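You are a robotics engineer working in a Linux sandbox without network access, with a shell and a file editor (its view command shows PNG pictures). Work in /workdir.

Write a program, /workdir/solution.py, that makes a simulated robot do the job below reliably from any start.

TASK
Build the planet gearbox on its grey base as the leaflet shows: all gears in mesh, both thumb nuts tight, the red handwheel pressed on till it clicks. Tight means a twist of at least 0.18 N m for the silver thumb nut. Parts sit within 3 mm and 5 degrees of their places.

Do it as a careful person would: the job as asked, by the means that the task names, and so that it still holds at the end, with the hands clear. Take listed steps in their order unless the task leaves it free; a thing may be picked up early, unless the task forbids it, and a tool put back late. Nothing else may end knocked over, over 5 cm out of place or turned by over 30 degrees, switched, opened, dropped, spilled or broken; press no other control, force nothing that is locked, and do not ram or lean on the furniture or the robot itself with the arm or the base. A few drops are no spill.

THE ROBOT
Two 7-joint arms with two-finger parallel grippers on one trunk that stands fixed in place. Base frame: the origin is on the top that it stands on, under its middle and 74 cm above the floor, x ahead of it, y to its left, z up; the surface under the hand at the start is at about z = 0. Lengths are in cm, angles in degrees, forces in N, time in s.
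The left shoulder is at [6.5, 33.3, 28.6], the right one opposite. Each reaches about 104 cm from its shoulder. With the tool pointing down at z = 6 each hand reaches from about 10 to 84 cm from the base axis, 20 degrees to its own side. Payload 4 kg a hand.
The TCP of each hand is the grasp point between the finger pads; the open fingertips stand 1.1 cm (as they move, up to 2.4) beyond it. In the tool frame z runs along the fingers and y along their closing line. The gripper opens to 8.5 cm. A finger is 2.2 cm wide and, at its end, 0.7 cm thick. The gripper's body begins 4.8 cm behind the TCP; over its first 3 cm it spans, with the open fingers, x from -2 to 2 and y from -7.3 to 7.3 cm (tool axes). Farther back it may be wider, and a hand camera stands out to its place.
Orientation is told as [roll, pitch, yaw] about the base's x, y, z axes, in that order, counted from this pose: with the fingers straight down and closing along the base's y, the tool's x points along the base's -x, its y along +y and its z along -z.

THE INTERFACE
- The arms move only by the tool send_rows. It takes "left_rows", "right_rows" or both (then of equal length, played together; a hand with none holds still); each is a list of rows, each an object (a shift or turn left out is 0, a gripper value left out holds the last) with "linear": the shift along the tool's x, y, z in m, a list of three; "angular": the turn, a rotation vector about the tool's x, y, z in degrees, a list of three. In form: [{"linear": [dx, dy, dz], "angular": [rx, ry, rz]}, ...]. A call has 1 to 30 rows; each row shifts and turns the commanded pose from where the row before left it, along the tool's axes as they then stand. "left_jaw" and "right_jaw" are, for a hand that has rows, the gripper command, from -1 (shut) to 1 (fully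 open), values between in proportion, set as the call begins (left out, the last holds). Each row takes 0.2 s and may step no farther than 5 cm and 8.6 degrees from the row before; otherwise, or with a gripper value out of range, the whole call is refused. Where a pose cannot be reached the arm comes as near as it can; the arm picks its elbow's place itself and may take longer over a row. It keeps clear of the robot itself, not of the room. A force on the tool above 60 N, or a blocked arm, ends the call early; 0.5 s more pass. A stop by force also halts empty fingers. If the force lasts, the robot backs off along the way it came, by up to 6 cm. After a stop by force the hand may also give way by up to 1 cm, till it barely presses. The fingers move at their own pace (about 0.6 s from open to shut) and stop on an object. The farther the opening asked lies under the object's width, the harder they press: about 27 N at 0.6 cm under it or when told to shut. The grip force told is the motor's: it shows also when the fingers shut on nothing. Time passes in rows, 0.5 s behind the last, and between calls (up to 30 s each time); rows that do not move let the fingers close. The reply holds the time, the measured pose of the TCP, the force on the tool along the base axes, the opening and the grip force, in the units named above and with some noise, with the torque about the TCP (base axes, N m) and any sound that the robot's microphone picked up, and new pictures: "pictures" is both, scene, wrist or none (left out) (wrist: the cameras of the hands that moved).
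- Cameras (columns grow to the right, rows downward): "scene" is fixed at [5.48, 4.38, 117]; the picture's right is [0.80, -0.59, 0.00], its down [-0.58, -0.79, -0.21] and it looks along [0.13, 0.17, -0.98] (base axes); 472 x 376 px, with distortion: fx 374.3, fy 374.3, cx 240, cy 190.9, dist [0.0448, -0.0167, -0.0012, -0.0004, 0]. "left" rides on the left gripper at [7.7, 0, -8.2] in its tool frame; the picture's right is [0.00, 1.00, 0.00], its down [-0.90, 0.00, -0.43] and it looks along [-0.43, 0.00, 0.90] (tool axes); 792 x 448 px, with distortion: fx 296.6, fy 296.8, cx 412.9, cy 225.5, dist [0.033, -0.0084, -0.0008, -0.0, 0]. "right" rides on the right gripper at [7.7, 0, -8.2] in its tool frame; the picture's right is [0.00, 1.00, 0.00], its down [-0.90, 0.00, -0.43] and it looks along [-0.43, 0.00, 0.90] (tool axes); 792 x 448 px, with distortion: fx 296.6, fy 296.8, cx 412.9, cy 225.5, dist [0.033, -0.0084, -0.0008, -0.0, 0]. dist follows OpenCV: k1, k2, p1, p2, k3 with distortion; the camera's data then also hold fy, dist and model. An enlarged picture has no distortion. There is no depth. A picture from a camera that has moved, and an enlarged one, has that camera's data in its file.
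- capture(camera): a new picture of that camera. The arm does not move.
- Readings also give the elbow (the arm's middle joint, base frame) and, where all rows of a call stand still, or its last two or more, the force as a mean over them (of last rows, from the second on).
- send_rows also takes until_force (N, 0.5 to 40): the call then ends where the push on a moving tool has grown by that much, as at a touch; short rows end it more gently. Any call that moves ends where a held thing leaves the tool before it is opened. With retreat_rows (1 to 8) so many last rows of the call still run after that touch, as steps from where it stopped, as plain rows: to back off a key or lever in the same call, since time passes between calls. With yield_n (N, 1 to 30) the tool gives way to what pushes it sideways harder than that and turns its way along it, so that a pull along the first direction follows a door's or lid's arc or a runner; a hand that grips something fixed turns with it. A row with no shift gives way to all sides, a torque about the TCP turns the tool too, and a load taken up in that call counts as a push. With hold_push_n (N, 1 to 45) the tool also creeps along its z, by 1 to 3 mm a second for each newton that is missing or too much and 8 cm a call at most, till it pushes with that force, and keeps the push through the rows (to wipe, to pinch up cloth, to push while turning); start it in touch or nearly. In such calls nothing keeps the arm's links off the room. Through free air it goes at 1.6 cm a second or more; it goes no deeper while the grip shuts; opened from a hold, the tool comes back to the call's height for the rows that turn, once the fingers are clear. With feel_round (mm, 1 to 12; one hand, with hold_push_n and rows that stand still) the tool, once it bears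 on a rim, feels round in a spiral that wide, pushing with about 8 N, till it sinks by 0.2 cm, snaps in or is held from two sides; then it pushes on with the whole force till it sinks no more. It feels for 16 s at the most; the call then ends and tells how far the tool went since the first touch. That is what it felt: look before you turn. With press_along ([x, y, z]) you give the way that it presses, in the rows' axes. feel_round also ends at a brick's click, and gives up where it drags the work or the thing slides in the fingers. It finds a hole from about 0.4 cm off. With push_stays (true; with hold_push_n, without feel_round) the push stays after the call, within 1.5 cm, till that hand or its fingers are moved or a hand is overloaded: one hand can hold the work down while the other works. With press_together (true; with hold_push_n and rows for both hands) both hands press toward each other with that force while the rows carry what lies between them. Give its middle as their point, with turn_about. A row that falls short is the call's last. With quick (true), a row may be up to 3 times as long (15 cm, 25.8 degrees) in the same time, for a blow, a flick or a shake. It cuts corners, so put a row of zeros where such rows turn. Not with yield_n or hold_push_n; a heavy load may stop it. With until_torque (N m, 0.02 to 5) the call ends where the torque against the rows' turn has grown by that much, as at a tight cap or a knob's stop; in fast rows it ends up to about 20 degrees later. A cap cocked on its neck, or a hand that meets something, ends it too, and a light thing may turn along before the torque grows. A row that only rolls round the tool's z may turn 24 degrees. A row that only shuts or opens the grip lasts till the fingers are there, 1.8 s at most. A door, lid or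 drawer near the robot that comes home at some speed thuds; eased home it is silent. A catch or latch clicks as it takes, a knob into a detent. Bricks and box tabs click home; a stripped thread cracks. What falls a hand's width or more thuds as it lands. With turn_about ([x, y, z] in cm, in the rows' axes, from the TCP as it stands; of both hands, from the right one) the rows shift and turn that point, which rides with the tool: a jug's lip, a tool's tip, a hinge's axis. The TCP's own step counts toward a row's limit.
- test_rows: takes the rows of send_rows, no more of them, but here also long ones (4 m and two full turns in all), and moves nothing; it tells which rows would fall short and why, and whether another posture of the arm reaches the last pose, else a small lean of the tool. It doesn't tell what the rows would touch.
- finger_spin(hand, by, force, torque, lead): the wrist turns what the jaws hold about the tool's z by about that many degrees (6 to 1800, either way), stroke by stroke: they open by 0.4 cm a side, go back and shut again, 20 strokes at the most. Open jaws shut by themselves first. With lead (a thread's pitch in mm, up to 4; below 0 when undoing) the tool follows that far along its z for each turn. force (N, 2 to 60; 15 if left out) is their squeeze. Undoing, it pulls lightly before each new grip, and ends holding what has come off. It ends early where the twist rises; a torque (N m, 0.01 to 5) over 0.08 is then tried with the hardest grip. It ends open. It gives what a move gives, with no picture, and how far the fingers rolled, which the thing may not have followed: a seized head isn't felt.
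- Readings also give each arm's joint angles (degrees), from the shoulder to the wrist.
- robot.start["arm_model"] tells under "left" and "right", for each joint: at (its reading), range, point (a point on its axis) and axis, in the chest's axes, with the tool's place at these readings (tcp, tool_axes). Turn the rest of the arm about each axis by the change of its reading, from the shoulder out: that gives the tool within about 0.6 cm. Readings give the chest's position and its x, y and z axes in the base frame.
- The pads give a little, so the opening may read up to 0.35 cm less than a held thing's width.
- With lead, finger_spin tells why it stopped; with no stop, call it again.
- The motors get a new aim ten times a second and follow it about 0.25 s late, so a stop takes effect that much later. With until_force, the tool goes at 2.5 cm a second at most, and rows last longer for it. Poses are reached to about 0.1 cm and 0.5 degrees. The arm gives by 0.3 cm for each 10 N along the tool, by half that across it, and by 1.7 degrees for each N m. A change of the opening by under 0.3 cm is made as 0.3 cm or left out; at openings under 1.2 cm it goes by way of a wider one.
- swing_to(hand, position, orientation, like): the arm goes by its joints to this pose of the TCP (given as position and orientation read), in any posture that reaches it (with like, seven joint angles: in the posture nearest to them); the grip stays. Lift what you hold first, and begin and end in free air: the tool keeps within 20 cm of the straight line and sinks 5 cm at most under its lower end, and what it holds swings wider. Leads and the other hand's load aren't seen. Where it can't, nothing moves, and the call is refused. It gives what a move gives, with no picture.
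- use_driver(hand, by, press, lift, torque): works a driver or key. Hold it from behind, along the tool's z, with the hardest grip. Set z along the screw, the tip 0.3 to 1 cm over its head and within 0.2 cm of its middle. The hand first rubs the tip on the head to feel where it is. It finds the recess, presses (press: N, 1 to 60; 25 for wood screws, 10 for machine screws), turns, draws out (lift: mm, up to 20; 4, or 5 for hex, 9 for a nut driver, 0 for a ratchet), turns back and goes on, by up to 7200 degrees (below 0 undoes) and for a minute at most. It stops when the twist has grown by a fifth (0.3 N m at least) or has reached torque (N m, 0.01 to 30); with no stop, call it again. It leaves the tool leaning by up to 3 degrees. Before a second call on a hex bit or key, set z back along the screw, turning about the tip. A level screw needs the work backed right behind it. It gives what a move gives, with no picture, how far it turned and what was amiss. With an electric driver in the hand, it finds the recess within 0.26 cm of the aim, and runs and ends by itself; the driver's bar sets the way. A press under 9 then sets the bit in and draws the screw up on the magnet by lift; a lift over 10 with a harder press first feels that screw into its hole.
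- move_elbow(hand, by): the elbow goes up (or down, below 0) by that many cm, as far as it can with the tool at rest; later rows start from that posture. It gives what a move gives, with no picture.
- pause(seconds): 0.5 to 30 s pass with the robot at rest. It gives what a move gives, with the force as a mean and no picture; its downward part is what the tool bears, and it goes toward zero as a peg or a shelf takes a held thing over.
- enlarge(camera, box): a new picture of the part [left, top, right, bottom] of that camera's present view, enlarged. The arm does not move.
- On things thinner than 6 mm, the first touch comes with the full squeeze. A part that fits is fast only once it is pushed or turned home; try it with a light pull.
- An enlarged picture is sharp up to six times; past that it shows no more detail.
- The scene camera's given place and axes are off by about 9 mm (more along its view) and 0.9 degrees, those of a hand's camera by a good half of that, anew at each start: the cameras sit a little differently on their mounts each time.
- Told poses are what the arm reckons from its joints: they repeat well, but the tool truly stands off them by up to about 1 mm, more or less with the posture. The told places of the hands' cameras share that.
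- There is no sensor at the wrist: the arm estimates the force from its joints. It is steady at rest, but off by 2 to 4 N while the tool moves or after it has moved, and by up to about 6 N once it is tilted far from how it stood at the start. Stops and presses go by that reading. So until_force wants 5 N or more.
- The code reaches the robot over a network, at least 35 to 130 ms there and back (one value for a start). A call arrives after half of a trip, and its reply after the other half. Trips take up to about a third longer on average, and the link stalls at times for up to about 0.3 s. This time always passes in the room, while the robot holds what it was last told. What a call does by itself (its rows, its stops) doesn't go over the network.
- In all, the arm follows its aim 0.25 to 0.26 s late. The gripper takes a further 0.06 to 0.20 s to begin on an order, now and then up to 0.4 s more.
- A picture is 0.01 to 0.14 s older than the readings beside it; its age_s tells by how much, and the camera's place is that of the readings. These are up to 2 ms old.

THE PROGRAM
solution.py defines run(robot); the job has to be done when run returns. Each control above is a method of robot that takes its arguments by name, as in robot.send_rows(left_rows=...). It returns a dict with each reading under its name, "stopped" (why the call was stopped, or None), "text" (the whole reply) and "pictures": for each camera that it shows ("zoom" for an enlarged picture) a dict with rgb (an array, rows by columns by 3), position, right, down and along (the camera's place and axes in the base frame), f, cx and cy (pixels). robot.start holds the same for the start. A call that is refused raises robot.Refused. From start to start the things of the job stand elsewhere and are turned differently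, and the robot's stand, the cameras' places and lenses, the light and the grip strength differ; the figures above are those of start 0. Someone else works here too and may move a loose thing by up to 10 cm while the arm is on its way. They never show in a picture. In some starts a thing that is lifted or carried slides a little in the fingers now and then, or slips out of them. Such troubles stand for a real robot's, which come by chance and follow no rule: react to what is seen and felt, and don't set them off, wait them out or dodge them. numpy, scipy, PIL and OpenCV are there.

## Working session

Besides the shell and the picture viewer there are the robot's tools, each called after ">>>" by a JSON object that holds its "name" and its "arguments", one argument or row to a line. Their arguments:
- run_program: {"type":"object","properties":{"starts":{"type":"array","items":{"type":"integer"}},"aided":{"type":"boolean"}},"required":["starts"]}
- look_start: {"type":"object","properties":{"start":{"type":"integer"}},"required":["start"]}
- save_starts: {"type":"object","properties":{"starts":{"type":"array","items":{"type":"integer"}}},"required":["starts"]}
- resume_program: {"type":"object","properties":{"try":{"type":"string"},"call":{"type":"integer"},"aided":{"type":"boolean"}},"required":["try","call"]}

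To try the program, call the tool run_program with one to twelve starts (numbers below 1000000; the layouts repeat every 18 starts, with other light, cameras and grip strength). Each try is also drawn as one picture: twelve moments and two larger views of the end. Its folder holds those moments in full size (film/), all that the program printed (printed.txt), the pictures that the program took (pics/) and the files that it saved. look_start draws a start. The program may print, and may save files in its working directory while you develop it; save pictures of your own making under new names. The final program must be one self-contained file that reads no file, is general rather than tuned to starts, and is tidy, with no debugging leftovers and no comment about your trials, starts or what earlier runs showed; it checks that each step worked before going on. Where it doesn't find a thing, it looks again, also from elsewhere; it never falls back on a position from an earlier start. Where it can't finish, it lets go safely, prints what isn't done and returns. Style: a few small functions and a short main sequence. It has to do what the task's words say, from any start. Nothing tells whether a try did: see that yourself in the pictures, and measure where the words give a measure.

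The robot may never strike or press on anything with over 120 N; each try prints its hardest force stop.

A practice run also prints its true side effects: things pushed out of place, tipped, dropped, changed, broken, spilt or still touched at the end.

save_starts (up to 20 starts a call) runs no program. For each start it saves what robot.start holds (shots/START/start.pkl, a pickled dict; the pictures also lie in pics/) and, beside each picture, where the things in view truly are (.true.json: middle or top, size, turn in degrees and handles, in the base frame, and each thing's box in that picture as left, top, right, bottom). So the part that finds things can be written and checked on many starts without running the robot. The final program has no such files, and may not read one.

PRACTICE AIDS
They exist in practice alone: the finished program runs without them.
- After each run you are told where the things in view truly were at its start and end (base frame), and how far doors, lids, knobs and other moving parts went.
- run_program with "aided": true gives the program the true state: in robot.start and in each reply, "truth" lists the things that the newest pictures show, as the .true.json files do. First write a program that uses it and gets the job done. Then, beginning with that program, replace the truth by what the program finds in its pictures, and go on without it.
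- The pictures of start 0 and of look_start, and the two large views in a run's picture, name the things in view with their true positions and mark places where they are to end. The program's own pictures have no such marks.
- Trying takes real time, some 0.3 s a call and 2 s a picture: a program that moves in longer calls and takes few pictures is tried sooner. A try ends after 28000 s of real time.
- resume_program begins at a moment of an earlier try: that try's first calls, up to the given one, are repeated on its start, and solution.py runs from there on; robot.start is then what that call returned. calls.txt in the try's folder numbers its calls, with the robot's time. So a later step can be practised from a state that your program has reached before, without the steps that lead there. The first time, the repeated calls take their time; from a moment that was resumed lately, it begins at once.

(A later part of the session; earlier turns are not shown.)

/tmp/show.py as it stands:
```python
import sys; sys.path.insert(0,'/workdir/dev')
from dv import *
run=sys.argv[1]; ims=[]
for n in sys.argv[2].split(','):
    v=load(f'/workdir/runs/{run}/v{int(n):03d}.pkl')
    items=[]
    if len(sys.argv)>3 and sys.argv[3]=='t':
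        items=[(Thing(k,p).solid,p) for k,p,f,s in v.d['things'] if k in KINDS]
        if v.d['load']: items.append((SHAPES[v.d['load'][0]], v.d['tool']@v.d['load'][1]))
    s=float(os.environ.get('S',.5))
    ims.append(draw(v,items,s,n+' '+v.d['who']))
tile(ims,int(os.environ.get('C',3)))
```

```bash
cd /workdir; cat src/g_grip.py
```

```text
# ---------------------------------------------------------------- choosing a grip

@dataclass
class Plan:
    hand: Hand
    tool: np.ndarray
    width: float
    gap: float
    cost: float
    direct: bool = False


def grips(part, band, side, tilt, lean):
    """Tool poses all round a part, each with the length of the band that lies between the pads.

    The fingertips stay off its wider portions and off what it rests on, now and when it is put down so far leaning (None: in its seat).
    """
    kind, (width, low, high, centre) = KINDS[part.kind], band
    aim = tool_pose((*centre, (low + high) / 2), side, tilt)
    shifts = grid(1.5, 0.06, [(1, 0, 0), (0, 0, 1)])
    line = apply(inv(aim), [(*centre, z) for z in np.linspace(low, high, 40)]) - shifts[:, None]
    covered = (high - low) * ((abs(line[..., 0]) < 0.8) & (line[..., 2] < -0.05)).mean(1)
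    corners = apply(aim, shifts[:, None] + list(product((-1.1, 1.1), (-width / 2 - 0.8, width / 2 + 0.8), [0])))
    upward = (spin(side) @ pitch(np.sign(tilt) * (lean or 0)))[:3, 2]
    lowest = kind.tips if lean is None else (part.solid.skin @ upward).min() + 0.15
    skin = apply(inv(aim), part.solid.skin)
    wider = skin[abs(abs(skin[:, 1]) - width / 2 - 1) < 0.8] - shifts[:, None]
    clear = ((abs(wider[..., 0]) > 1.1) | (wider[..., 2] > 0.03)).all(1) & ((corners @ upward).min(1) > lowest)
    merit = (covered > 0.45) * clear * (covered - 0.2 * norm(shifts, axis=1) + 1)
    floor = max(0, part.skin[:, 2].min()) + 0.14
    for turn in dict(plate=[0], ring=range(5, 360, 10)).get(part.kind, bearing(part.pose[2]) + np.arange(0, 360, 15)):
        pose = part.pose @ spin(turn)
        if lean_of(pose @ aim @ DOWN) < 66:
            merits = merit * (apply(pose, corners)[..., 2].min(1) > floor)
            tool = pose @ aim @ frame(shifts[merits.argmax()]) @ up(-fingertip(width))
            if merits.any() and from_boxes(hand_boxes(width + 0.2), apply(inv(tool), part.skin)) > -0.06:
                yield tool, covered[merits.argmax()]


def lifted(tool, height):
    """The tool pose drawn up by so much, in the plane of the pads."""
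    return tool @ frame(height * unit(tool[2, :3] * (1, 0, 1)))


def strain(bench, hand, tool, gap, obstacles, least=0.12):
    """How awkward it is to bring the hand down to a tool pose; infinite if it is out of reach or has less than the least room."""
    slack, room = min(hand.slack(lifted(tool, height)) for height in (0, 6)), 1.2
    for height in (0, 1.5, 3, 6):
        if slack > 1 and room > least:
            room = min(room, bench.clearance(hand, lifted(tool, height), gap, obstacles))
    if slack <= 1 or room <= least:
        return np.inf
    posture = 40 / min(slack, 12) + lean_of(tool @ DOWN) / 2 + abs(hand.posture(tool)[[1, 5]]).sum() / 100
    return 10 / (room - least + 0.12) + posture + bench.whim()


def ranked_goals(bench, hand, held, width, goals, but=(), least=0.12):
    """The goal poses that a hand can bring a part to, as (cost, goal), the best first; held is its pose in the tool frame."""
    obstacles = bench.obstacles(hand, but)
    costs = [strain(bench, hand, goal @ inv(held), min(width + 0.8, OPEN), obstacles, least) for goal in goals]
    return [(costs[k], goals[k]) for k in np.argsort(costs) if costs[k] < np.inf]


def free_places(bench, part, held, lean, count=4):
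    """Poses for a part, so far leaning and with the fingers level, in so many roomy places that are nearby and in easy reach."""
    spots = bench.spots(4, 10)
    room = room_round(spots, [thing for thing in bench.things if thing is not part]) - part.solid.size
    awkward = sum(abs(norm((spots - hand.shoulder)[:, :2], axis=1) - 48) > 19 for hand in bench.hands)
    cost, places = norm(spots - part.middle, axis=1) / 12 + 3 * awkward - np.minimum(room, 7) + 100 * (room < 2.5), []
    stance = min((pitch(angle) @ spin(90 - bearing(held[1])) for angle in (lean, -lean)), key=lambda pose: (pose @ inv(held))[2, 2])
    for _ in range(count):
        spot = spots[cost.argmin()]
        cost[norm(spots - spot, axis=1) < 7] += 10
        places += [frame(spot) @ spin(heading) @ grounded(part.solid, stance) for heading in range(0, 360, 20)]
    return places


def plan_grip(bench, part, hands, lean=None, goals=None):
    """The best way to grip a part so that it can go to one of the goal poses, or be put down so far leaning; or None."""
    kind, plans = KINDS[part.kind], []
    bands, slants = (kind.bands[:1], (0, 12, -12, 24, -24)) if goals else (kind.bands, range(-60, 61, 10))
    tilts = {wrap(sign * (lean or 0) + slant) for sign in (1, -1) for slant in slants}
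    for tilt in sorted(tilts, key=lambda tilt: np.hypot(abs(tilt) - (lean or 0), abs(tilt) - lean_of(part.pose))):
        for band, side in product(bands, (90, -90) if part.solid.large else [0]):
            tools = list(grips(part, band, side, tilt, lean))
            for hand in hands:
                obstacles = bench.obstacles(hand, but=[part])
                options = [Plan(hand, tool, band.width, gap, strain(bench, hand, tool, gap, obstacles) + 4 / covered + extra, bool(goals))
                           for tool, covered in tools for gap, extra in ((min(band.width + 1.6, OPEN), 0), (band.width + 0.7, 8))]
                for plan in sorted((option for option in options if option.cost < np.inf), key=lambda option: option.cost)[:1]:
                    held = inv(plan.tool) @ part.pose
                    ends = ranked_goals(bench, hand, held, plan.width, goals or free_places(bench, part, held, lean), [part])
                    plans += [replace(plan, cost=plan.cost + cost + 3 * parked(hand)) for cost, _ in ends[:1]]
        if any(plan.cost < 42 + abs(abs(tilt) - (lean or 0)) + abs(abs(tilt) - lean_of(part.pose)) for plan in plans):
            break
    return min(plans, key=lambda plan: plan.cost, default=None)


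def resting_leans(kind):
    """How a part may be put down: standing if that can be done, else lying."""
    return [0] + [180] * KINDS[kind].two_way + [KINDS[kind].lying] * (not SHAPES[kind].large)


def choose_grip(bench, part, goals, hands):
    """A grip that brings a part straight to one of the goal poses, or else to a free place; or None."""
    plan = plan_grip(bench, part, hands, goals=goals) if goals and lean_of(part.pose) < 8 else None
    for lean in resting_leans(part.kind):
        plan = plan or plan_grip(bench, part, hands, lean)
    return plan


# ---------------------------------------------------------------- taking up and putting down

def holds(hand):
    return -0.45 < hand.gap - hand.width < 0.3


def check_load(hand):
    """Looks how the part sits in the fingers. Its distance from the camera is left as it is, unless it has slid."""
    load = hand.load
    if not holds(hand):
        raise Trouble(f"the {load.kind} has slipped")
    view = hand.look(apply(hand.pose, load.middle), 2 * load.solid.size + 2)
    tool, large, toothed = hand.pose, load.solid.large, bool(KINDS[load.kind].period)
    held, pinch = tool @ load.pose, tool @ up(fingertip(hand.gap) - 0.6)
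    pose, score = refine([view], load.solid, held, (0.1 * large, 0.1, 0.1, large / 2, large, 0, 3 * toothed), tool)
    log('LOAD', load.kind, (inv(tool) @ pose)[:3, 3], 'change', (inv(tool) @ pose - load.pose)[:3, 3], turn_of(inv(held) @ pose), round(float(score), 2))
    turns = grid(3, 1, np.diag([2.5, 4, 2])) if large else grid(9, 1, np.diag([0, 4, 2])[1:2 + toothed])
    guesses = likely_poses([view], load.solid, [pinch @ frame(turn=turn) @ inv(pinch) @ held for turn in turns],
                           grid(1, 0.07, tool[:3, [1, 2]].T), 0.08 + 0.1 * large, 5)
    slid, better = max((refine([view], load.solid, guess, (0.15, 0.1, 0.3, 3 * large, 3, large, 3 * toothed), tool) for guess in [pose] + guesses),
                       key=lambda fit: fit[1])
    if better > score + (0.06 if norm((pose - held)[:3, 3]) < 0.2 else -0.02):
        log('SLID', 'change', (inv(tool) @ slid - load.pose)[:3, 3], turn_of(inv(tool) @ slid @ inv(load.pose)), round(float(better), 2))
        pose, score = slid, better
    if score > 0.55:
        load.pose = inv(tool) @ pose


def above(part, plan):
    """The plan's tool pose, raised till the fingertips are clear of the part."""
    lowest = apply(plan.tool, list(product((-1.1, 1.1), (-plan.gap / 2, plan.gap / 2), [fingertip(plan.gap)])))[:, 2].min()
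    return lifted(plan.tool, (part.skin[:, 2].max() + 1.7 - lowest) / norm(plan.tool[2, ::2]))


def pick(bench, part, plan):
    hand = plan.hand
    hand.set_gap(plan.gap)
    travel(bench, hand, above(part, plan))
    bench.forget(part)
    for height, step in ((0.6, 0.5), (0, 0.3)):
        if hand.move(lifted(plan.tool, height), step=step, until_force=10)["stopped"]:
            raise Trouble(f"the fingers met something at the {part.kind}")
    held, hand.width = inv(hand.pose) @ part.pose, plan.width
    hand.set_gap(0)
    if not holds(hand):
        hand.set_gap(plan.gap)
        raise Trouble(f"the fingers did not get the {part.kind}")
    hand.load = Thing(part.kind, held)
    hand.move(up(2) @ hand.pose, step=0.7)
    check_load(hand)


def draw_out(bench, part):
    """Draws a part that cannot be gripped a little way into the open, with the shut fingertips on its top."""
    skin, ways = part.skin, at_height(polar(1, np.arange(0, 360, 20)), 0)
    others = [thing for thing in bench.things if thing is not part and thing.skin[:, 2].max() > skin[:, 2].min() + 0.5]
    way = max(ways, key=lambda way: sum(room_round(skin + far * way, others).min() + min(bench.from_walls(skin + far * way), 10) / far
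                                        for far in (1, 2, 4)))
    top = skin[skin[:, 2] > skin[:, 2].max() - 0.1].mean(0) + 0.3 * way
    tools = [tool_pose(top, heading, tilt) @ up(-fingertip(0)) for heading in range(0, 360, 30) for tilt in (0, 20, -20)]
    cost, hand, tool = min(((sum(strain(bench, hand, frame(far * way) @ tool, 0, bench.obstacles(hand, [part])) for far in (0, 4)), hand, tool)
                            for hand in bench.hands for tool in tools), key=lambda option: option[0])
    log('DRAW', part.kind, top, way, round(cost, 1))
    if cost < np.inf:
        hand.set_gap(0)
        travel(bench, hand, up(2) @ tool)
        bench.forget(part)
        hand.move(up(-0.4) @ tool, step=0.15, until_force=5)
        hand.move(frame(4 * way) @ hand.pose, step=0.3, hold_push_n=5)
        hand.move(up(4) @ hand.pose, step=0.8)


def take(bench, part, goals=None):
    """Measures a part and picks it up. Returns the plan of its grip, or None if there is no way to grip it."""
    plan = choose_grip(bench, part, goals, bench.hands)
    if plan:
        plan.hand.set_gap(plan.gap)
    if not measure(bench, part, plan and plan.hand, plan and above(part, plan)):
        raise Trouble(f"a {part.kind} is not where it was")
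    plan = plan and choose_grip(bench, part, goals, [plan.hand]) or choose_grip(bench, part, goals, bench.hands)
    if plan:
        log('PLAN', part.kind, plan.hand.name, plan.hand.posture(plan.tool), round(lean_of(plan.tool @ DOWN)), round(plan.gap, 1), round(plan.cost), plan.direct)
        pick(bench, part, plan)
    return plan


def in_the_way(bench, part):
    """The loose parts that keep a part from being gripped, the nearest first."""
    near = [thing for thing in bench.screens(part) if thing in bench.loose(thing.kind) and thing.kind in KINDS and KINDS[thing.kind].bands]
    cleared = copy(bench)
    cleared.things = [thing for thing in bench.things if thing not in near]
    return sorted(near, key=lambda thing: room_round(part.skin, [thing]).min()) if choose_grip(cleared, part, None, bench.hands) else []


def fetch(bench, kind, goals):
    """Picks up a part of the kind, or else a part that is in its way, and returns the plan of the grip."""
    if bench.lacks(kind):
        look_over(bench, bench.last_seen * (1, 1, 0), 18)
    search(bench, [kind], 28 - 4 * (bench.mishaps % 3))
    parts = sorted(bench.loose(kind), key=lambda thing: norm(thing.middle - goals[0][:3, 3]) + lean_of(thing.pose))
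    for part in parts:
        if plan := take(bench, part, goals):
            return plan
    for part in parts[:1]:
        for other in in_the_way(bench, part):
            if plan := take(bench, other):
                return plan
        draw_out(bench, part)
    raise Trouble(f"no {kind} is to be found where it can be gripped")


def let_go(bench, hand):
    load, hand.load = hand.load, None
    bench.last_seen = apply(hand.pose, load.middle)
    hand.set_gap(min(hand.width + 0.8, OPEN))
    hand.move(up(5) @ hand.pose, step=0.8)


def resting_place(bench, hand):
    """A free place for the held part: where it stands, or else where it lies so that it can be stood up next."""
    kind, held = hand.load.kind, hand.load.pose
    for lean in resting_leans(kind):
        places = [up(1) @ place for place in free_places(bench, Thing(kind, hand.pose @ held), held, lean, 10)]
        places = [up(-1) @ place for _, place in ranked_goals(bench, hand, held, hand.width, places, least=0.8)]
        for place in places:
            if lean % 180 == 0 or place is places[-1] or plan_grip(bench, Thing(kind, place), bench.hands, 0):
                return place
    raise Trouble(f"there is no place to put the {kind} down")


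def set_aside(bench, hand):
    load, place = hand.load, resting_place(bench, hand)
    log('ASIDE', load.kind, place[:3, 3], round(lean_of(place)), hand.posture(place @ inv(load.pose)))
    travel(bench, hand, up(2) @ place @ inv(load.pose))
    if holds(hand):
        check_load(hand)
    hand.move(up(0.8) @ place @ inv(load.pose), step=0.4, until_force=8)
    hand.move(up(-0.3) @ place @ inv(load.pose), step=0.12, until_force=5)
    let_go(bench, hand)
    bench.note(Thing(load.kind, place))


def empty_hands(bench):
    """Puts down what a hand still holds, or notes where it was lost."""
    for hand in bench.hands:
        if hand.load and hand.gap > 0.5:
            set_aside(bench, hand)
        elif hand.load:
            let_go(bench, hand)
```

```bash
cd /workdir; awk '/^===== 7/{p=1} /^===== 8/{p=0} p' runs/027_start40/log.txt | sed 's/  */ /g' | cut -c1-170 | head -150; grep -n "=====" runs/027_start40/log.txt | cut -c1-100 | head -20
```

```text
===== 7 ring gear cpu 263 wall 1300
 look v120 left seen_at [34.3 22.5 3.85] 10.685050422736339
SEAT sun [ 0.01 -0.01 -0.02] [0.07 0.13 0.19] 0.9
 look v121 left seen_at [37.9 22.51 2.8 ] 7.750789408087881
SEAT planet [0.05 0. 0.03] [ 0.02 -0.3 15. ] 0.95
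 look v122 left seen_at [32.49 25.61 2.8 ] 7.750789408087881
SEAT planet [-0.06 0.02 0.02] [ 0.01 -0.08 16.12] 0.95
 look v123 left seen_at [32.5 19.38 2.8 ] 7.750789408087881
SEAT planet [ 0.03 -0. 0.03] [-0.43 0.45 14.58] 0.96
 #649 1194.8 l send_4 {'left_jaw': -0.22} [32.42, 19.15, 10.6] [0.3, -11.8, -119.6] F [-0.94, 2.72, 0.08] g 3.31 0.0 j [15, 20, -1, 129, -20, 35, -59] 
 #650 1196.5 l send_3 [32.44, 19.14, 12.01] [0.4, -11.8, -119.6] F [-0.85, 3.65, 0.43] g 3.31 0.0 j [15, 18, 0, 128, -19, 38, -60] 
 #651 1198.7 l swing0 [37.7, 31.75, 12.88] [-2.1, -5.8, -79.9] F [1.1, 2.1, 0.5] g 3.31 0.1 j [-2, 18, 3, 124, -11, 40, -87] 
 #652 1200.8 l swing0 [36.97, 46.17, 13.65] [0.0, 0.1, -40.0] F [-2.2, 1.3, 0.8] g 3.31 0.0 j [-23, 18, 0, 121, 0, 40, -117] 
 look v124 left look_at [36.97 46.11 0.76] 16.870832707519764
 #655 1206.8 l swing0 [42.16, 43.16, 7.96] [-0.2, -0.2, -120.1] F [1.1, 2.4, 0.7] g 3.31 0.0 j [-16, 29, 0, 118, 0, 33, -44] 
 #656 1208.2 l send_4 [42.24, 43.0, 5.55] [0.4, 0.1, -120.1] F [-1.18, 0.5, 0.35] g 3.31 0.1 j [-16, 32, 0, 119, 0, 28, -44] 
 look v125 left look_at [36.97 46.11 0.76] 16.870832707519764
 stance ring 0 0.92
MEASURE ring [36.94 46.12 0.73] 0.0 0.92 moved [-0.04 0.02 -0.03] 2
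PLAN ring left [ 16.78 36.72 118.72 -0.02 24.52 -53.15] 0 3.3 52 True
 #659 1213.4 l send_4 {'left_jaw': -0.22} [42.24, 43.0, 5.54] [0.4, 0.1, -120.1] F [-0.94, 0.68, 0.71] g 3.31 0.0 j [-16, 32, 0, 119, 0, 28, -44] 
 #660 1215.3 l send_4 [42.27, 43.01, 7.97] [0.4, 0.1, -120.1] F [-1.47, 1.03, -1.44] g 3.31 0.0 j [-16, 29, 0, 118, 0, 32, -44] 
 #661 1216.5 l swing0 [42.6, 44.12, 8.0] [0.0, 0.0, -110.1] F [0.1, 2.1, -0.5] g 3.31 0.1 j [-16, 30, 1, 117, -1, 34, -52] 
 #662 1217.8 l send_4 [42.59, 44.04, 5.44] [0.0, 0.0, -110.1] F [-0.5, 1.56, 0.54] g 3.31 0.1 j [-16, 33, 1, 118, -1, 29, -52] 
 #663 1219.8 l send_7 {'until_force': 10} [42.65, 43.99, 3.37] [0.0, 0.0, -110.1] F [-0.35, 1.57, 2.69] g 3.31 0.1 j [-16, 36, 1, 119, -1, 26, -52] 
 #664 1221.3 l send_5 {'until_force': 10} [42.6, 44.02, 2.7] [0.0, 0.0, -110.1] F [-1.05, 1.54, 0.14] g 3.31 0.0 j [-16, 37, 1, 119, -1, 24, -52] 
 #665 1222.9 l send_4 {'left_jaw': -1.0} [42.6, 44.06, 2.7] [0.0, 0.0, -110.1] F [-0.46, 2.54, -0.5] g 1.68 41.5 j [-16, 37, 1, 119, -1, 24, -52] 
 #666 1224.4 l send_5 [42.56, 44.07, 4.78] [0.1, 0.0, -110.1] F [-1.47, 2.61, -1.38] g 1.68 41.8 j [-16, 34, 1, 118, -1, 28, -52] 
 look v126 left check_load [36.9 46.17 2.8 ] 15.870832707519764
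LOAD ring [-0.1 -5.95 2.68] change [-0.13 0.09 0.01] [0.03 0.13 0. ] 0.85
 #669 1231.0 l send_7 [42.58, 44.11, 11.94] [0.1, 0.0, -110.1] F [-0.01, 1.35, 0.59] g 1.68 42.0 j [-16, 25, 2, 114, -1, 41, -52] 
 #670 1232.5 l swing0 [43.45, 32.51, 12.0] [0.3, -0.1, -125.0] F [-1.7, 1.2, 0.1] g 1.68 41.9 j [0, 24, 0, 116, 0, 40, -55] 
 #671 1234.0 l swing0 [40.81, 21.4, 12.01] [0.3, 0.1, -140.0] F [0.3, 3.5, 0.3] g 1.68 41.5 j [19, 23, 1, 117, -1, 39, -58] 
 #672 1235.2 l send_3 [40.84, 21.53, 11.78] [0.0, -0.3, -139.9] F [-1.26, 3.2, 0.49] g 1.68 41.4 j [18, 24, 1, 117, -1, 39, -57] 
DROPPED ring [2.63 3.4 7.53] [36.93 26.01 9.8 ]
 #673 1236.7 l send_4 {'left_jaw': -0.36} [40.84, 21.53, 11.78] [0.0, -0.3, -139.4] F [-0.87, 3.21, 0.66] g 2.64 0.0 j [18, 24, 1, 117, -1, 39, -58] 
 #674 1238.2 l pause0 {'seconds': 1.0} [40.84, 21.53, 11.78] [0.0, -0.3, -139.4] F [-0.8, 3.17, 0.71] g 2.64 0.0 j [18, 24, 1, 117, -1, 39, -58] 
 #675 1239.8 l send_4 {'left_jaw': -1.0} [40.84, 21.53, 11.78] [0.0, -0.3, -139.4] F [-0.78, 3.18, 0.7] g 0.0 33.5 j [18, 24, 1, 117, -1, 39, -58] 
TROUBLE dropped on purpose
 #676 1242.3 l send_8 {'until_force': 20} [40.9, 21.5, 15.84] [0.0, -0.3, -139.4] F [-0.46, 2.26, -0.85] g 0.0 33.9 j [18, 19, 1, 114, -1, 47, -58] 
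 #677 1244.1 l send_4 {'left_jaw': -0.41} [40.89, 21.5, 15.84] [0.0, -0.3, -139.4] F [-0.41, 2.19, -0.96] g 2.48 0.1 j [18, 19, 1, 114, -1, 47, -58] 
 #678 1246.4 l send_9 [40.87, 21.54, 20.78] [0.0, -0.3, -139.4] F [-0.95, 1.92, 0.76] g 2.48 0.1 j [19, 15, 1, 109, -1, 56, -58] 
 #679 1247.9 l swing0 [36.94, 25.99, 17.99] [0.0, -0.3, -140.0] F [-1.3, 1.6, 0.5] g 2.48 0.0 j [14, 11, 2, 120, -1, 48, -51] 
 look v127 left look_over [36.95 25.94 0. ] 22
 look v128 left look_over [37.56 24.74 1.2 ] 20.338540884399706
 stance ring 0 0.0
 stance ring 0 0.0
 stance ring 18 0.0
SEEN ring [37.8 24.54 0.77] 0 0.0
 #684 1259.4 l swing0 [36.64, 26.43, 23.95] [0.0, -0.3, -140.0] F [0.4, 1.5, -3.0] g 2.48 0.1 j [14, 6, 2, 114, 0, 60, -51] 
 look v129 left look_over [36.64 26.35 -0. ] 28
 look v130 left look_over [37.47 24.43 1.2 ] 20.338540884399706
 stance ring 0 0.0
 stance ring 0 0.0
 stance ring 21 0.86
SEEN ring [37.93 24.73 3.86] 21 0.86
 #689 1273.3 l send_4 {'left_jaw': -0.22} [36.64, 26.42, 23.98] [0.0, -0.3, -140.0] F [0.84, 1.21, -2.74] g 3.29 0.0 j [14, 6, 2, 114, 0, 61, -51] 
 #690 1275.0 l swing0 [37.93, 24.77, 16.79] [0.0, 0.0, -160.0] F [1.1, 1.4, 0.5] g 3.29 0.1 j [14, 14, -1, 120, 0, 46, -35] 
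 look v131 left look_at [37.93 24.73 3.86] 16.870832707519764
 #693 1283.6 l swing0 [34.7, 26.68, 11.39] [19.3, -2.2, 67.4] F [-1.0, 0.5, 2.2] g 3.29 0.2 j [15, 29, -2, 114, 6, 57, 91] 
 look v132 left look_at [37.93 24.73 3.86] 16.870832707519764
 stance ring 0 0.0
 stance ring 0 0.0
 stance ring 21 0.91
MEASURE ring [37.9 24.72 3.84] 20.6 0.91 moved [-0.02 -0.01 -0.01] 2
PLAN ring left [-2.77 45.41 99.15 -1.37 66.01 -1.2 ] 31 3.3 48 False
 #696 1316.0 l send_4 {'left_jaw': -0.22} [34.7, 26.69, 11.4] [19.3, -2.2, 67.4] F [-1.05, 0.62, 2.32] g 3.29 0.1 j [15, 29, -2, 114, 6, 57, 91] 
 #697 1321.9 l swing0 [38.39, 30.78, 11.14] [0.3, -30.7, 179.4] F [-1.3, 2.4, 1.5] g 3.29 0.0 j [3, 40, 0, 98, -1, 73, -1] 
 #698 1324.8 l send_12 {'until_force': 10} [38.42, 30.8, 6.53] [0.3, -30.7, 179.4] F [-0.35, 2.23, 2.07] g 3.29 0.0 j [3, 45, 0, 99, -2, 67, -1] 
 #699 1326.4 l send_5 {'until_force': 10} [38.39, 30.77, 5.89] [-0.1, -30.4, 179.1] F [-0.44, 2.61, 1.56] g 3.29 0.2 j [3, 45, 0, 99, -1, 66, -1] 
 #700 1328.5 l send_4 {'left_jaw': -1.0} [38.39, 30.77, 5.89] [0.0, -30.4, 179.1] F [0.24, 2.1, 1.84] g 1.68 42.1 j [3, 45, 0, 99, -1, 66, -1] 
 #701 1330.0 l send_5 [38.42, 30.77, 7.83] [-0.1, -30.4, 179.1] F [-1.48, 2.65, 0.55] g 1.68 42.0 j [3, 43, 0, 99, -1, 68, -1] 
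 look v133 left check_load [37.93 24.72 5.78] 15.870832707519764
LOAD ring [0.76 6.04 2.61] change [-0.06 -0.03 -0.03] [ 1.32 -0.07 0.42] 0.48
SLID change [-0.29 -0.07 0.12] [0.44 0.75 1.68] 0.85
ASIDE ring [26.21 54.48 -0.01] 0 [ 58.5 35.1 126.02 -0.1 29.44 -1.43]
 #704 1336.3 l send_5 [38.39, 30.78, 12.03] [-0.1, -30.4, 179.1] F [0.48, 2.47, 0.52] g 1.68 42.4 j [3, 39, 0, 97, -1, 74, -1] 
 #705 1338.4 l swing0 [33.24, 47.1, 12.06] [-0.4, -20.5, -150.4] F [1.3, 2.7, 1.4] g 1.68 42.1 j [-28, 30, 0, 110, 0, 61, -2] 
 #706 1340.5 l swing0 [21.0, 57.46, 12.03] [-0.1, -10.6, -119.9] F [1.4, 0.6, -0.4] g 1.68 41.8 j [-59, 22, 0, 122, 0, 47, -1] 
 #707 1342.5 l send_7 [21.03, 57.52, 4.73] [-0.4, -10.4, -119.9] F [-0.3, 2.11, 0.96] g 1.68 41.6 j [-58, 32, 0, 126, 0, 33, -1] 
 look v134 left check_load [26.22 54.54 2.58] 15.870832707519764
LOAD ring [0.53 6.01 2.78] change [0.01 0.01 0.02] [0.1 0.08 0.1 ] 0.85
 #710 1347.7 l send_5 {'until_force': 8} [21.01, 57.43, 3.61] [-0.4, -10.4, -119.9] F [-0.31, 2.91, 1.03] g 1.68 41.9 j [-58, 34, 0, 126, 0, 31, -1] 
 #711 1350.2 l send_11 {'until_force': 5} [21.02, 57.51, 2.83] [0.1, -10.6, -120.3] F [-0.9, 2.8, 1.7] g 1.68 41.7 j [-59, 35, 0, 126, 0, 30, 0] stopped in row 9 (left ha
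 #712 1351.9 l send_4 {'left_jaw': -0.41} [21.02, 57.51, 2.83] [0.1, -10.6, -120.3] F [-1.03, 3.0, 1.55] g 2.56 0.0 j [-59, 35, 0, 126, 0, 30, 0] 
 #713 1354.3 l send_9 [21.03, 57.56, 7.81] [0.1, -10.6, -120.3] F [-0.36, 2.97, -0.11] g 2.56 0.1 j [-59, 28, 0, 124, -1, 39, 0] 
 #714 1357.2 l send_4 {'left_jaw': -0.22} [21.02, 57.55, 7.8] [0.1, -10.6, -120.3] F [-0.36, 3.02, -0.27] g 3.36 0.1 j [-59, 28, 0, 124, -1, 39, 0] 
 #715 1358.8 l swing0 [26.25, 54.52, 13.6] [-0.1, -0.1, -139.9] F [-0.8, 2.7, 1.0] g 3.36 0.1 j [-47, 14, 0, 128, 0, 38, 7] 
 look v135 left look_at [26.21 54.48 0.69] 16.870832707519764
 #718 1365.5 l swing0 [30.91, 58.26, 7.97] [-0.2, -0.1, -51.7] F [-1.2, 1.9, 0.0] g 3.36 0.0 j [-45, 28, 1, 122, -1, 31, -82] 
 #719 1366.9 l send_4 [30.99, 58.25, 5.43] [0.0, 0.0, -51.2] F [-0.71, 0.92, 0.2] g 3.36 0.0 j [-45, 31, 1, 123, -1, 26, -82] 
 look v136 left look_at [26.21 54.48 0.69] 16.870832707519764
 stance ring 0 0.91
MEASURE ring [26.2 54.48 0.72] 0.0 0.91 moved [-0.02 -0. 0.04] 2
PLAN ring left [ 45.32 35.03 123.87 0.05 21.11 -83.15] 0 3.3 54 True
 #722 1371.1 l send_4 {'left_jaw': -0.22} [30.99, 58.26, 5.43] [0.0, 0.0, -51.2] F [-0.74, 0.51, 0.33] g 3.36 0.0 j [-45, 31, 1, 123, -1, 26, -82] 
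 #723 1373.0 l send_4 [30.97, 58.26, 8.04] [0.0, 0.0, -51.2] F [-0.04, 0.98, -0.53] g 3.36 0.1 j [-44, 27, 2, 122, -1, 31, -82] 
 #724 1373.7 l swing0 [30.97, 58.26, 8.02] [0.0, 0.0, -51.7] F [-0.4, 0.7, 0.5] g 3.36 0.0 j [-45, 27, 1, 122, -1, 31, -81] 
 #725 1375.0 l send_4 [30.94, 58.22, 5.48] [0.0, 0.0, -51.7] F [0.51, 1.69, 0.95] g 3.36 0.1 j [-44, 31, 1, 123, -2, 26, -81] 
 #726 1377.0 l send_7 {'until_force': 10} [30.88, 58.22, 3.28] [0.0, 0.0, -51.2] F [-0.63, 3.37, 0.18] g 3.36 0.0 j [-45, 34, 2, 124, -2, 22, -81] 
 #727 1378.3 l send_4 {'until_force': 10} [30.95, 58.23, 2.76] [0.0, 0.0, -51.8] F [-0.17, 2.66, 1.15] g 3.36 0.0 j [-45, 35, 1, 124, -2, 21, -80] 
 #728 1379.9 l send_4 {'left_jaw': -1.0} [30.95, 58.24, 2.76] [0.0, 0.0, -51.8] F [0.33, 2.78, 1.31] g 1.76 41.3 j [-45, 35, 1, 124, -2, 21, -80] 
 #729 1381.4 l send_5 [30.97, 58.27, 4.77] [0.1, 0.0, -51.8] F [-2.48, 1.6, -2.18] g 1.76 41.8 j [-45, 32, 0, 123, -1, 25, -82] 
 look v137 left check_load [26.22 54.52 2.72] 15.870832707519764
LOAD ring [-0.01 -6. 2.75] change [-0. 0.06 0.01] [ 0.02 0.03 -0.02] 0.87
 #732 1388.2 l send_7 [30.93, 58.3, 12.01] [0.1, 0.0, -51.8] F [-0.67, 2.36, -0.24] g 1.76 42.1 j [-44, 22, 2, 119, -1, 38, -82] 
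 #733 1390.0 l swing0 [39.02, 46.27, 12.02] [0.0, 0.1, -81.0] F [0.2, 2.0, 1.4] g 1.76 41.4 j [-21, 22, 1, 119, 0, 39, -76] 
 #734 1391.8 l swing0 [41.52, 32.01, 12.0] [0.1, -0.2, -110.4] F [-0.5, 2.0, 0.1] g 1.76 42.0 j [2, 22, 1, 119, -1, 38, -70] 
 #735 1393.5 l swing0 [38.14, 17.93, 12.01] [0.1, 0.2, -140.0] F [0.6, 1.8, -1.9] g 1.76 41.8 j [25, 22, 0, 119, 0, 38, -65] 
 #736 1395.0 l send_5 [38.19, 17.93, 7.5] [-0.1, -0.2, -139.9] F [0.01, 1.35, -0.64] g 1.76 42.0 j [25, 28, 0, 122, 0, 30, -64] 
 look v138 left check_load [34.31 22.51 5.46] 15.870832707519764
LOAD ring [-0.04 -5.97 2.79] change [-0.04 0.03 0.04] [-1.1 -0.64 -0.4 ] 0.36
SLID change [-0.02 0. -1.13] [-0.07 0.06 -0.01] 0.86
 #739 1401.3 l send_5 [38.18, 17.93, 12.03] [-0.1, -0.2, -139.9] F [-1.18, 1.74, -0.42] g 1.76 42.2 j [25, 22, 0, 119, 0, 39, -65] 
 #740 1402.8 l swing0 [36.4, 16.84, 11.99] [0.0, -0.1, -160.1] F [-0.3, 3.5, -0.7] g 1.76 41.9 j [27, 21, -1, 121, 0, 38, -48] 
 #741 1404.6 l send_6 [36.34, 16.94, 6.43] [0.0, -0.1, -160.0] F [-0.25, 3.47, 1.53] g 1.76 41.8 j [27, 29, 0, 125, 0, 27, -48] 
 look v139 left check_load [34.26 22.56 5.51] 15.870832707519764
LOAD ring [-0.02 -5.99 1.61] change [ 0. 0.01 -0.01] [ 0.03 0.01 -0.01] 0.86
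 #744 1409.9 l send_5 {'until_force': 10} [36.35, 16.92, 5.29] [0.0, -0.1, -160.0] F [-1.34, 2.84, -0.23] g 1.76 41.2 j [27, 30, 0, 125, 0, 25, -48] 
 #745 1411.0 l send_3 {'until_force': 10} [36.36, 16.89, 4.92] [0.0, -0.1, -160.0] F [0.52, 1.44, 0.34] g 1.76 41.3 j [27, 31, 0, 125, 0, 24, -48] 
 #746 1412.2 l send_3 {'until_force': 10} [36.41, 16.85, 4.65] [0.0, -0.1, -160.0] F [-1.32, 2.63, 0.29] g 1.76 42.2 j [28, 32, 0, 125, 0, 23, -48] 
 off [ 0.04 -0.03 1.44] [ 0.05 -0.01 -0.03]
 #747 1414.3 l send_14 {'until_force': 6} [36.35, 16.83, 4.0] [0.0, -0.1, -160.0] F [-1.4, 2.6, 1.9] g 1.76 41.6 j [28, 32, 0, 125, 0, 22, -48] stopped in row 8 (left han
 height [-0.02 -0.05 0.79] [ 0.05 -0.01 -0.03]
 #748 1416.4 l send_8 {'hold_push_n': 8, 'press_along': [0.0, 0.0, 1.0]} [36.36, 16.83, 4.0] [0.0, -0.1, -160.0] F [-2.26, 3.11, 6.88] g 1.76 41.5 j [28, 32, 0, 125, 0, 2
 height [-0.01 -0.05 0.79] [ 0.05 -0.01 -0.03]
 #749 1418.5 l send_8 {'hold_push_n': 8, 'press_along': [0.0, 0.0, 1.0]} [36.36, 16.83, 4.0] [0.0, -0.1, -160.0] F [-2.33, 3.14, 7.3] g 1.76 42.2 j [28, 32, 0, 125, 0, 22
 height [-0.01 -0.05 0.79] [ 0.05 -0.01 -0.03]
 #750 1435.3 l send_8 {'hold_push_n': 8, 'press_along': [0.0, 0.0, 1.0], 'feel_round': 3} [36.21, 17.08, 4.02] [0.1, 0.0, -160.4] F [-1.06, 1.21, 8.09] g 1.76 41.7 j [28,
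 height [-0.11 0.21 0.8 ] [ 0.19 -0.03 -0.43]
 #751 1437.4 l send_8 {'hold_push_n': 8, 'press_along': [0.0, -0.0, 1.0]} [36.22, 17.12, 4.02] [0.4, -0.2, -160.1] F [0.69, -5.22, 7.56] g 1.76 42.2 j [27, 32, 0, 126, -1
 height [-0.14 0.23 0.77] [ 0.2 -0.39 -0.12]
 #752 1442.4 l send_22 {'hold_push_n': 6, 'press_along': [0.0, -0.01, 1.0]} [36.18, 17.12, 4.02] [0.2, 0.2, -160.1] F [-1.47, -2.67, 5.39] g 1.76 41.8 j [28, 32, 0, 126, 
 height [-0.17 0.24 0.79] [ 0.41 0. -0.13]
 #753 1444.5 l send_8 {'hold_push_n': 8, 'press_along': [-0.0, -0.0, 1.0]} [36.19, 17.13, 4.02] [0.1, 0.1, -160.0] F [-1.88, -2.01, 7.31] g 1.76 42.1 j [28, 32, 0, 126, -
 height [-0.17 0.25 0.8 ] [ 0.28 0.03 -0.03]
 #754 1446.2 l send_6 {'until_force': 20} [36.24, 17.23, 5.57] [0.0, -0.3, -160.0] F [-1.74, 3.07, -0.86] g 1.76 41.5 j [27, 30, 0, 125, -1, 25, -46] 
 #755 1449.3 l send_7 [36.19, 17.25, 11.98] [-0.1, -0.3, -160.0] F [-1.25, 4.06, -0.65] g 1.76 41.7 j [28, 21, 1, 122, -1, 38, -47] 
 #756 1450.1 l swing0 [36.36, 16.93, 11.98] [-0.1, -0.3, -160.0] F [-2.0, 3.8, 0.0] g 1.76 42.1 j [28, 21, 1, 121, -1, 38, -47] 
 #757 1451.8 l send_6 [36.38, 16.9, 6.43] [0.1, 0.0, -160.0] F [-1.54, 4.05, 1.25] g 1.76 41.9 j [28, 29, 1, 125, -1, 26, -47] 
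 look v140 left check_load [34.31 22.52 5.51] 15.870832707519764
LOAD ring [-0.03 -5.99 1.61] change [-0.01 -0. -0.01] [-0.22 -0.06 -0.02] 0.86
 #760 1457.6 l send_5 {'until_force': 10} [36.39, 16.89, 5.35] [0.1, 0.0, -160.0] F [-0.37, 1.78, 1.48] g 1.76 41.9 j [28, 30, 1, 125, -1, 24, -47] 
 #761 1458.9 l send_4 {'until_force': 10} [36.41, 16.87, 4.9] [0.1, 0.0, -160.0] F [-0.04, 1.17, 1.0] g 1.76 41.3 j [28, 31, 1, 125, -1, 24, -47] 
 #762 1460.0 l send_3 {'until_force': 10} [36.3, 16.87, 4.64] [-0.2, 0.3, -160.0] F [-0.58, 1.71, -0.51] g 1.76 41.8 j [29, 31, 1, 125, -1, 23, -47] 
 off [-0.07 -0.01 1.46] [ 0.05 0.33 -0.04]
 #763 1462.0 l send_14 {'until_force': 6} [36.37, 16.9, 4.02] [-0.2, 0.3, -160.0] F [-2.1, 3.5, 1.8] g 1.76 41.8 j [29, 32, 1, 126, -1, 22, -47] stopped in row 7 (left ha
 height [0. 0.02 0.84] [ 0.05 0.33 -0.04]
 #764 1464.2 l send_8 {'hold_push_n': 8, 'press_along': [-0.01, 0.0, 1.0]} [36.38, 16.9, 4.02] [-0.2, 0.2, -160.0] F [-3.15, 4.14, 6.98] g 1.76 42.2 j [29, 32, 1, 126, -1
 height [0.01 0.02 0.84] [-0.03 0.27 -0.04]
262:===== 0 axle cpu 163 wall 685
306:===== 1 axle cpu 168 wall 731
346:===== 2 axle cpu 173 wall 769
467:===== 3 sun gear cpu 202 wall 933
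508:===== 4 planet gear cpu 212 wall 991
599:===== 5 planet gear cpu 231 wall 1112
686:===== 6 planet gear cpu 253 wall 1227
743:===== 7 ring gear cpu 263 wall 1300
967:===== 8 spacer cpu 370 wall 1814
1068:===== 9 spacer cpu 418 wall 1988
1127:===== 10 bridge plate cpu 424 wall 2058
1166:===== 11 collar bush cpu 434 wall 2123
1212:===== 12 thumb nut cpu 441 wall 2191
1294:===== 13 tightening it cpu 464 wall 2313
1331:===== 14 thumb nut cpu 467 wall 2498
2230:===== 15 tightening it cpu 1121 wall 3859
2267:===== 16 handwheel cpu 1124 wall 4084
```

```bash
cd /workdir; sed -n '893,967p' runs/027_start40/log.txt | sed 's/  */ /g' | cut -c1-150; S=.6 C=2 python3 /tmp/show.py 027_start40 137,138,139,140 t
```

```text
 #765 1466.3 l send_8 {'hold_push_n': 8, 'press_along': [-0.0, 0.0, 1.0]} [36.38, 16.9, 4.02] [-0.2, 0.2, -160.0] F [-3.23, 4.18, 7.3] g 1.76 41.9 j [
 height [0.01 0.02 0.84] [-0.03 0.27 -0.04]
 #766 1474.2 l send_8 {'hold_push_n': 8, 'press_along': [-0.0, 0.0, 1.0], 'feel_round': 3} [36.47, 16.72, 4.03] [-0.2, 0.8, -156.9] F [-1.52, 2.51, 7.
 height [-0.19 -0.27 0.85] [0.45 0.62 3.06]
 #767 1476.4 l send_8 {'hold_push_n': 8, 'press_along': [-0.01, 0.0, 1.0]} [36.47, 16.72, 4.03] [-0.1, 0.7, -157.0] F [-1.29, 3.67, 7.33] g 1.76 42.0 
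 height [-0.18 -0.27 0.84] [0.42 0.48 2.96]
 #768 1481.3 l send_22 {'hold_push_n': 6, 'press_along': [-0.01, 0.0, 1.0]} [36.46, 16.69, 4.03] [-0.4, 0.6, -157.1] F [-0.32, 3.86, 4.88] g 1.76 41.8
 height [-0.18 -0.29 0.87] [0.17 0.67 2.86]
 #769 1483.5 l send_8 {'hold_push_n': 8, 'press_along': [-0.01, 0.01, 1.0]} [36.47, 16.69, 4.02] [-0.2, 0.5, -157.0] F [-0.11, 4.51, 7.2] g 1.76 41.9 
 height [-0.18 -0.3 0.84] [0.2 0.45 2.96]
 #770 1485.2 l send_6 {'until_force': 20} [36.42, 16.82, 5.56] [0.0, 0.5, -159.7] F [-0.94, 1.85, -2.24] g 1.76 41.9 j [30, 30, 2, 125, -1, 25, -47] 
TROUBLE the ring does not go into its seat
 #771 1487.8 l send_7 {'until_force': 20} [36.48, 16.82, 9.56] [-0.1, 0.1, -159.7] F [-0.83, 2.38, -1.46] g 1.76 41.1 j [29, 24, 2, 123, -1, 33, -47] 
ASIDE ring [34.2 58.5 -0.01] 0 [ 33.13 38.38 118.94 -0.03 22.59 -6.85]
 #772 1490.2 l send_4 [36.43, 16.89, 11.99] [-0.1, 0.1, -159.7] F [-0.47, 2.09, -0.54] g 1.76 42.0 j [30, 21, 2, 121, -1, 38, -47] 
 #773 1491.9 l swing0 [41.51, 28.36, 12.0] [0.0, 0.0, -153.1] F [0.6, 1.2, 1.2] g 1.76 41.5 j [9, 22, 2, 119, -1, 39, -33] 
 #774 1493.7 l swing0 [42.11, 41.28, 11.97] [-0.2, 0.3, -146.4] F [0.3, 0.7, -1.5] g 1.76 41.3 j [-11, 24, 2, 117, -1, 39, -20] 
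 #775 1495.5 l swing0 [38.07, 54.01, 11.94] [0.0, 0.4, -140.1] F [-0.5, 1.9, -1.1] g 1.76 42.1 j [-33, 25, 1, 115, -1, 40, -6] 
 #776 1497.6 l send_8 [38.04, 53.83, 3.67] [-0.1, -0.1, -139.8] F [-0.07, 2.62, 0.36] g 1.76 41.3 j [-32, 36, 1, 118, -1, 26, -6] 
 look v141 left check_load [34.15 58.38 2.78] 15.870832707519764
LOAD ring [-0.02 -6. 1.61] change [ 0.01 -0.01 0. ] [-0.06 0.1 -0.18] 0.85
 #779 1503.4 l send_6 {'until_force': 8} [38.03, 53.91, 2.41] [-0.1, 0.0, -139.8] F [0.25, 2.29, 1.85] g 1.76 41.8 j [-33, 37, 1, 119, -1, 24, -6] 
 #780 1504.6 l send_12 {'until_force': 5} [38.01, 53.9, 2.41] [-0.1, -0.1, -139.8] F [-0.9, 2.8, 1.3] g 1.76 41.7 j [-33, 37, 1, 119, -1, 24, -6] stop
 #781 1506.3 l send_4 {'left_jaw': -0.41} [38.03, 53.92, 2.41] [0.3, -0.4, -139.8] F [-1.69, 3.18, 0.83] g 2.52 0.0 j [-33, 37, 0, 118, -2, 25, -5] 
 #782 1508.7 l send_9 [38.07, 53.92, 7.36] [0.3, -0.4, -139.8] F [-1.66, 2.74, -0.96] g 2.52 0.0 j [-33, 31, 1, 117, -1, 33, -5] 
 #783 1511.8 l send_4 {'left_jaw': -0.22} [38.08, 53.96, 7.36] [0.3, -0.4, -139.8] F [-1.48, 3.67, -0.41] g 3.31 0.1 j [-33, 31, 1, 116, -1, 33, -5] 
 #784 1516.2 l swing0 [34.22, 58.49, 13.61] [-0.1, 0.2, 160.1] F [0.7, 2.3, 2.1] g 3.31 0.1 j [-43, 23, 0, 114, 0, 43, 62] 
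 look v142 left look_at [34.2 58.5 0.69] 16.870832707519764
 #787 1523.3 l swing0 [39.88, 56.49, 8.01] [-0.1, -0.1, -110.0] F [-0.7, 1.9, 0.3] g 3.31 0.0 j [-34, 32, 1, 111, -1, 37, -34] 
 #788 1524.6 l send_4 [39.93, 56.48, 5.41] [-0.1, -0.1, -110.0] F [-0.36, 2.84, 0.32] g 3.31 0.1 j [-34, 35, 1, 112, -1, 33, -34] 
 look v143 left look_at [34.2 58.5 0.69] 16.870832707519764
 stance ring 0 0.91
MEASURE ring [34.2 58.43 0.74] 0.0 0.91 moved [-0. -0.07 0.05] 2
PLAN ring left [ 51.2 36.3 119.92 -0. 23.8 1. ] 0 3.3 55 True
 #791 1529.4 l send_4 {'left_jaw': -0.22} [39.93, 56.48, 5.42] [-0.1, -0.1, -110.0] F [-0.23, 2.75, 0.67] g 3.31 0.1 j [-34, 35, 1, 112, -1, 33, -34] 
 #792 1531.2 l send_4 [39.87, 56.43, 7.99] [0.0, 0.0, -109.4] F [-0.63, 1.39, 0.09] g 3.31 0.0 j [-34, 32, 2, 111, -1, 37, -34] 
 #793 1533.8 l swing0 [29.57, 62.36, 7.95] [0.2, 0.1, -129.7] F [0.1, 2.5, -1.4] g 3.31 0.1 j [-51, 29, 0, 118, -1, 33, 2] 
 #794 1535.1 l send_4 [29.46, 62.21, 5.48] [-0.3, -0.1, -129.7] F [-0.76, 2.66, 1.11] g 3.31 0.1 j [-51, 32, 1, 119, 0, 29, 1] 
 #795 1537.1 l send_7 {'until_force': 10} [29.62, 62.39, 3.45] [0.1, 0.1, -130.2] F [-0.7, 2.01, 1.91] g 3.31 0.0 j [-51, 35, 0, 120, -1, 25, 2] 
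 #796 1538.6 l send_5 {'until_force': 10} [29.5, 62.28, 2.76] [0.1, 0.2, -129.7] F [-0.25, 3.05, 2.26] g 3.31 0.0 j [-51, 36, 0, 120, -1, 23, 2] 
 #797 1540.3 l send_4 {'left_jaw': -1.0} [29.51, 62.27, 2.79] [-0.3, -0.1, -129.7] F [-0.8, 1.91, 1.49] g 1.68 41.8 j [-51, 36, 1, 120, 0, 24, 2] 
 #798 1541.9 l send_5 [29.56, 62.27, 4.73] [-0.3, -0.1, -129.7] F [-0.82, 1.52, -0.34] g 1.68 41.8 j [-50, 34, 1, 119, 0, 27, 1] 
 look v144 left check_load [34.24 58.42 2.67] 15.870832707519764
LOAD ring [0.08 5.97 2.76] change [ 0.06 -0.1 0.03] [-0.06 -0.57 0.17] 0.85
 #801 1548.4 l send_7 [29.49, 62.33, 12.07] [-0.1, -0.4, -129.7] F [0.11, 3.12, -1.58] g 1.68 41.5 j [-50, 24, 1, 115, -1, 41, 2] 
 #802 1550.1 l swing0 [36.57, 51.23, 12.02] [-0.4, -0.3, -156.2] F [-1.1, 3.9, -0.9] g 1.68 41.6 j [-30, 22, 1, 119, 0, 39, 7] 
 #803 1551.7 l swing0 [39.03, 39.25, 11.98] [-0.1, 0.0, 177.0] F [0.4, 4.0, -0.3] g 1.68 42.0 j [-11, 20, 0, 122, 0, 37, 14] 
 #804 1553.3 l swing0 [37.18, 27.67, 11.96] [-0.4, 0.0, 150.3] F [-1.3, 1.9, 0.2] g 1.68 41.6 j [9, 18, -1, 126, 1, 35, 19] 
 #805 1554.8 l send_5 [37.19, 27.78, 7.64] [-0.3, -0.2, 149.8] F [-1.01, 1.68, -1.18] g 1.68 41.6 j [9, 25, -1, 129, 2, 26, 19] 
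 look v145 left check_load [34.26 22.6 5.55] 15.870832707519764
LOAD ring [0.1 5.96 2.76] change [ 0.02 -0.01 -0.01] [0.15 0.12 0.02] 0.85
 #808 1560.4 l send_5 {'until_force': 10} [37.16, 27.65, 6.49] [-0.3, -0.3, 150.4] F [0.08, 3.06, -0.85] g 1.68 42.2 j [10, 27, 0, 129, 1, 24, 18] 
 #809 1561.7 l send_4 {'until_force': 10} [37.22, 27.75, 6.03] [0.1, -0.2, 150.4] F [-0.79, 1.39, 1.49] g 1.68 41.5 j [8, 28, -1, 129, 1, 23, 19] 
 #810 1562.8 l send_3 {'until_force': 10} [37.16, 27.72, 5.83] [0.1, -0.2, 149.9] F [0.78, 2.56, 0.33] g 1.68 41.8 j [9, 28, -1, 130, 1, 23, 20] 
 off [-0.05 0.01 1.49] [-0.2 -0.14 -0.24]
 #811 1564.5 l send_14 {'until_force': 6} [37.15, 27.73, 5.56] [-0.1, -0.2, 149.8] F [-0.1, 2.2, -0.9] g 1.68 41.5 j [9, 28, -1, 130, 2, 22, 19] stopp
 height [-0.06 0.04 1.2 ] [-0.06 0.01 -0.34]
 #812 1566.6 l send_8 {'hold_push_n': 8, 'press_along': [0.0, 0.0, 1.0]} [37.21, 27.75, 5.25] [0.3, -0.7, 149.8] F [0.52, 2.28, 6.0] g 1.68 42.1 j [8,
 height [-0.03 0.05 0.93] [-0.7 0.08 -0.34]
 #813 1568.8 l send_8 {'hold_push_n': 8, 'press_along': [0.01, -0.01, 1.0]} [37.2, 27.73, 5.18] [0.2, -0.7, 149.8] F [0.75, 3.35, 6.8] g 1.68 41.7 j [
 height [-0.04 0.04 0.85] [-0.62 0.15 -0.34]
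 #814 1573.6 l send_8 {'hold_push_n': 8, 'press_along': [0.01, -0.0, 1.0], 'feel_round': 3} [37.1, 28.1, 4.45] [1.5, 3.8, 149.4] F [-0.94, 3.45, 6.68]
 height [-0.03 0.27 0.27] [ 1.61 -3.97 -0.79]
 #815 1575.7 l send_8 {'hold_push_n': 8, 'press_along': [-0.07, -0.03, 1.0]} [37.11, 28.1, 4.43] [1.6, 3.8, 149.4] F [-1.82, 2.0, 7.11] g 1.73 42.1 j 
 height [-0.02 0.27 0.26] [ 1.53 -4.04 -0.79]
 #816 1577.7 l send_4 {'left_jaw': -0.41} [37.1, 28.09, 4.45] [1.7, 3.8, 149.4] F [-0.29, 1.42, 0.04] g 2.48 0.1 j [1, 30, -6, 133, 0, 15, 24] 
 #817 1580.0 l send_9 [37.08, 28.04, 9.17] [1.7, 3.8, 149.4] F [0.23, 2.33, -0.93] g 2.48 0.0 j [0, 22, -8, 131, -1, 25, 24] 
 look v146 left seen_at [34.3 22.5 2.3] 16.870832707519764
SEAT ring [-0.09 0.06 0.01] [-0.03 -0.09 7.83] 0.51
 #820 1583.0 l send_3 [37.06, 28.03, 9.94] [1.7, 3.8, 149.4] F [0.07, 1.75, 0.28] g 2.48 0.0 j [0, 20, -8, 130, -1, 27, 24] 
 #821 1588.6 l swing0 [34.28, 22.52, 14.59] [0.0, -0.1, 40.0] F [-1.1, 2.3, 0.6] g 2.48 0.1 j [21, 14, 0, 126, 0, 40, 120] 
 look v147 left seen_at [34.3 22.5 2.3] 16.870832707519764
SEAT ring [0.07 0.14 0.15] [ 0.23 -0.35 8.16] 0.64
SAVE 7 call 823
===== 8 spacer cpu 370 wall 1814
```

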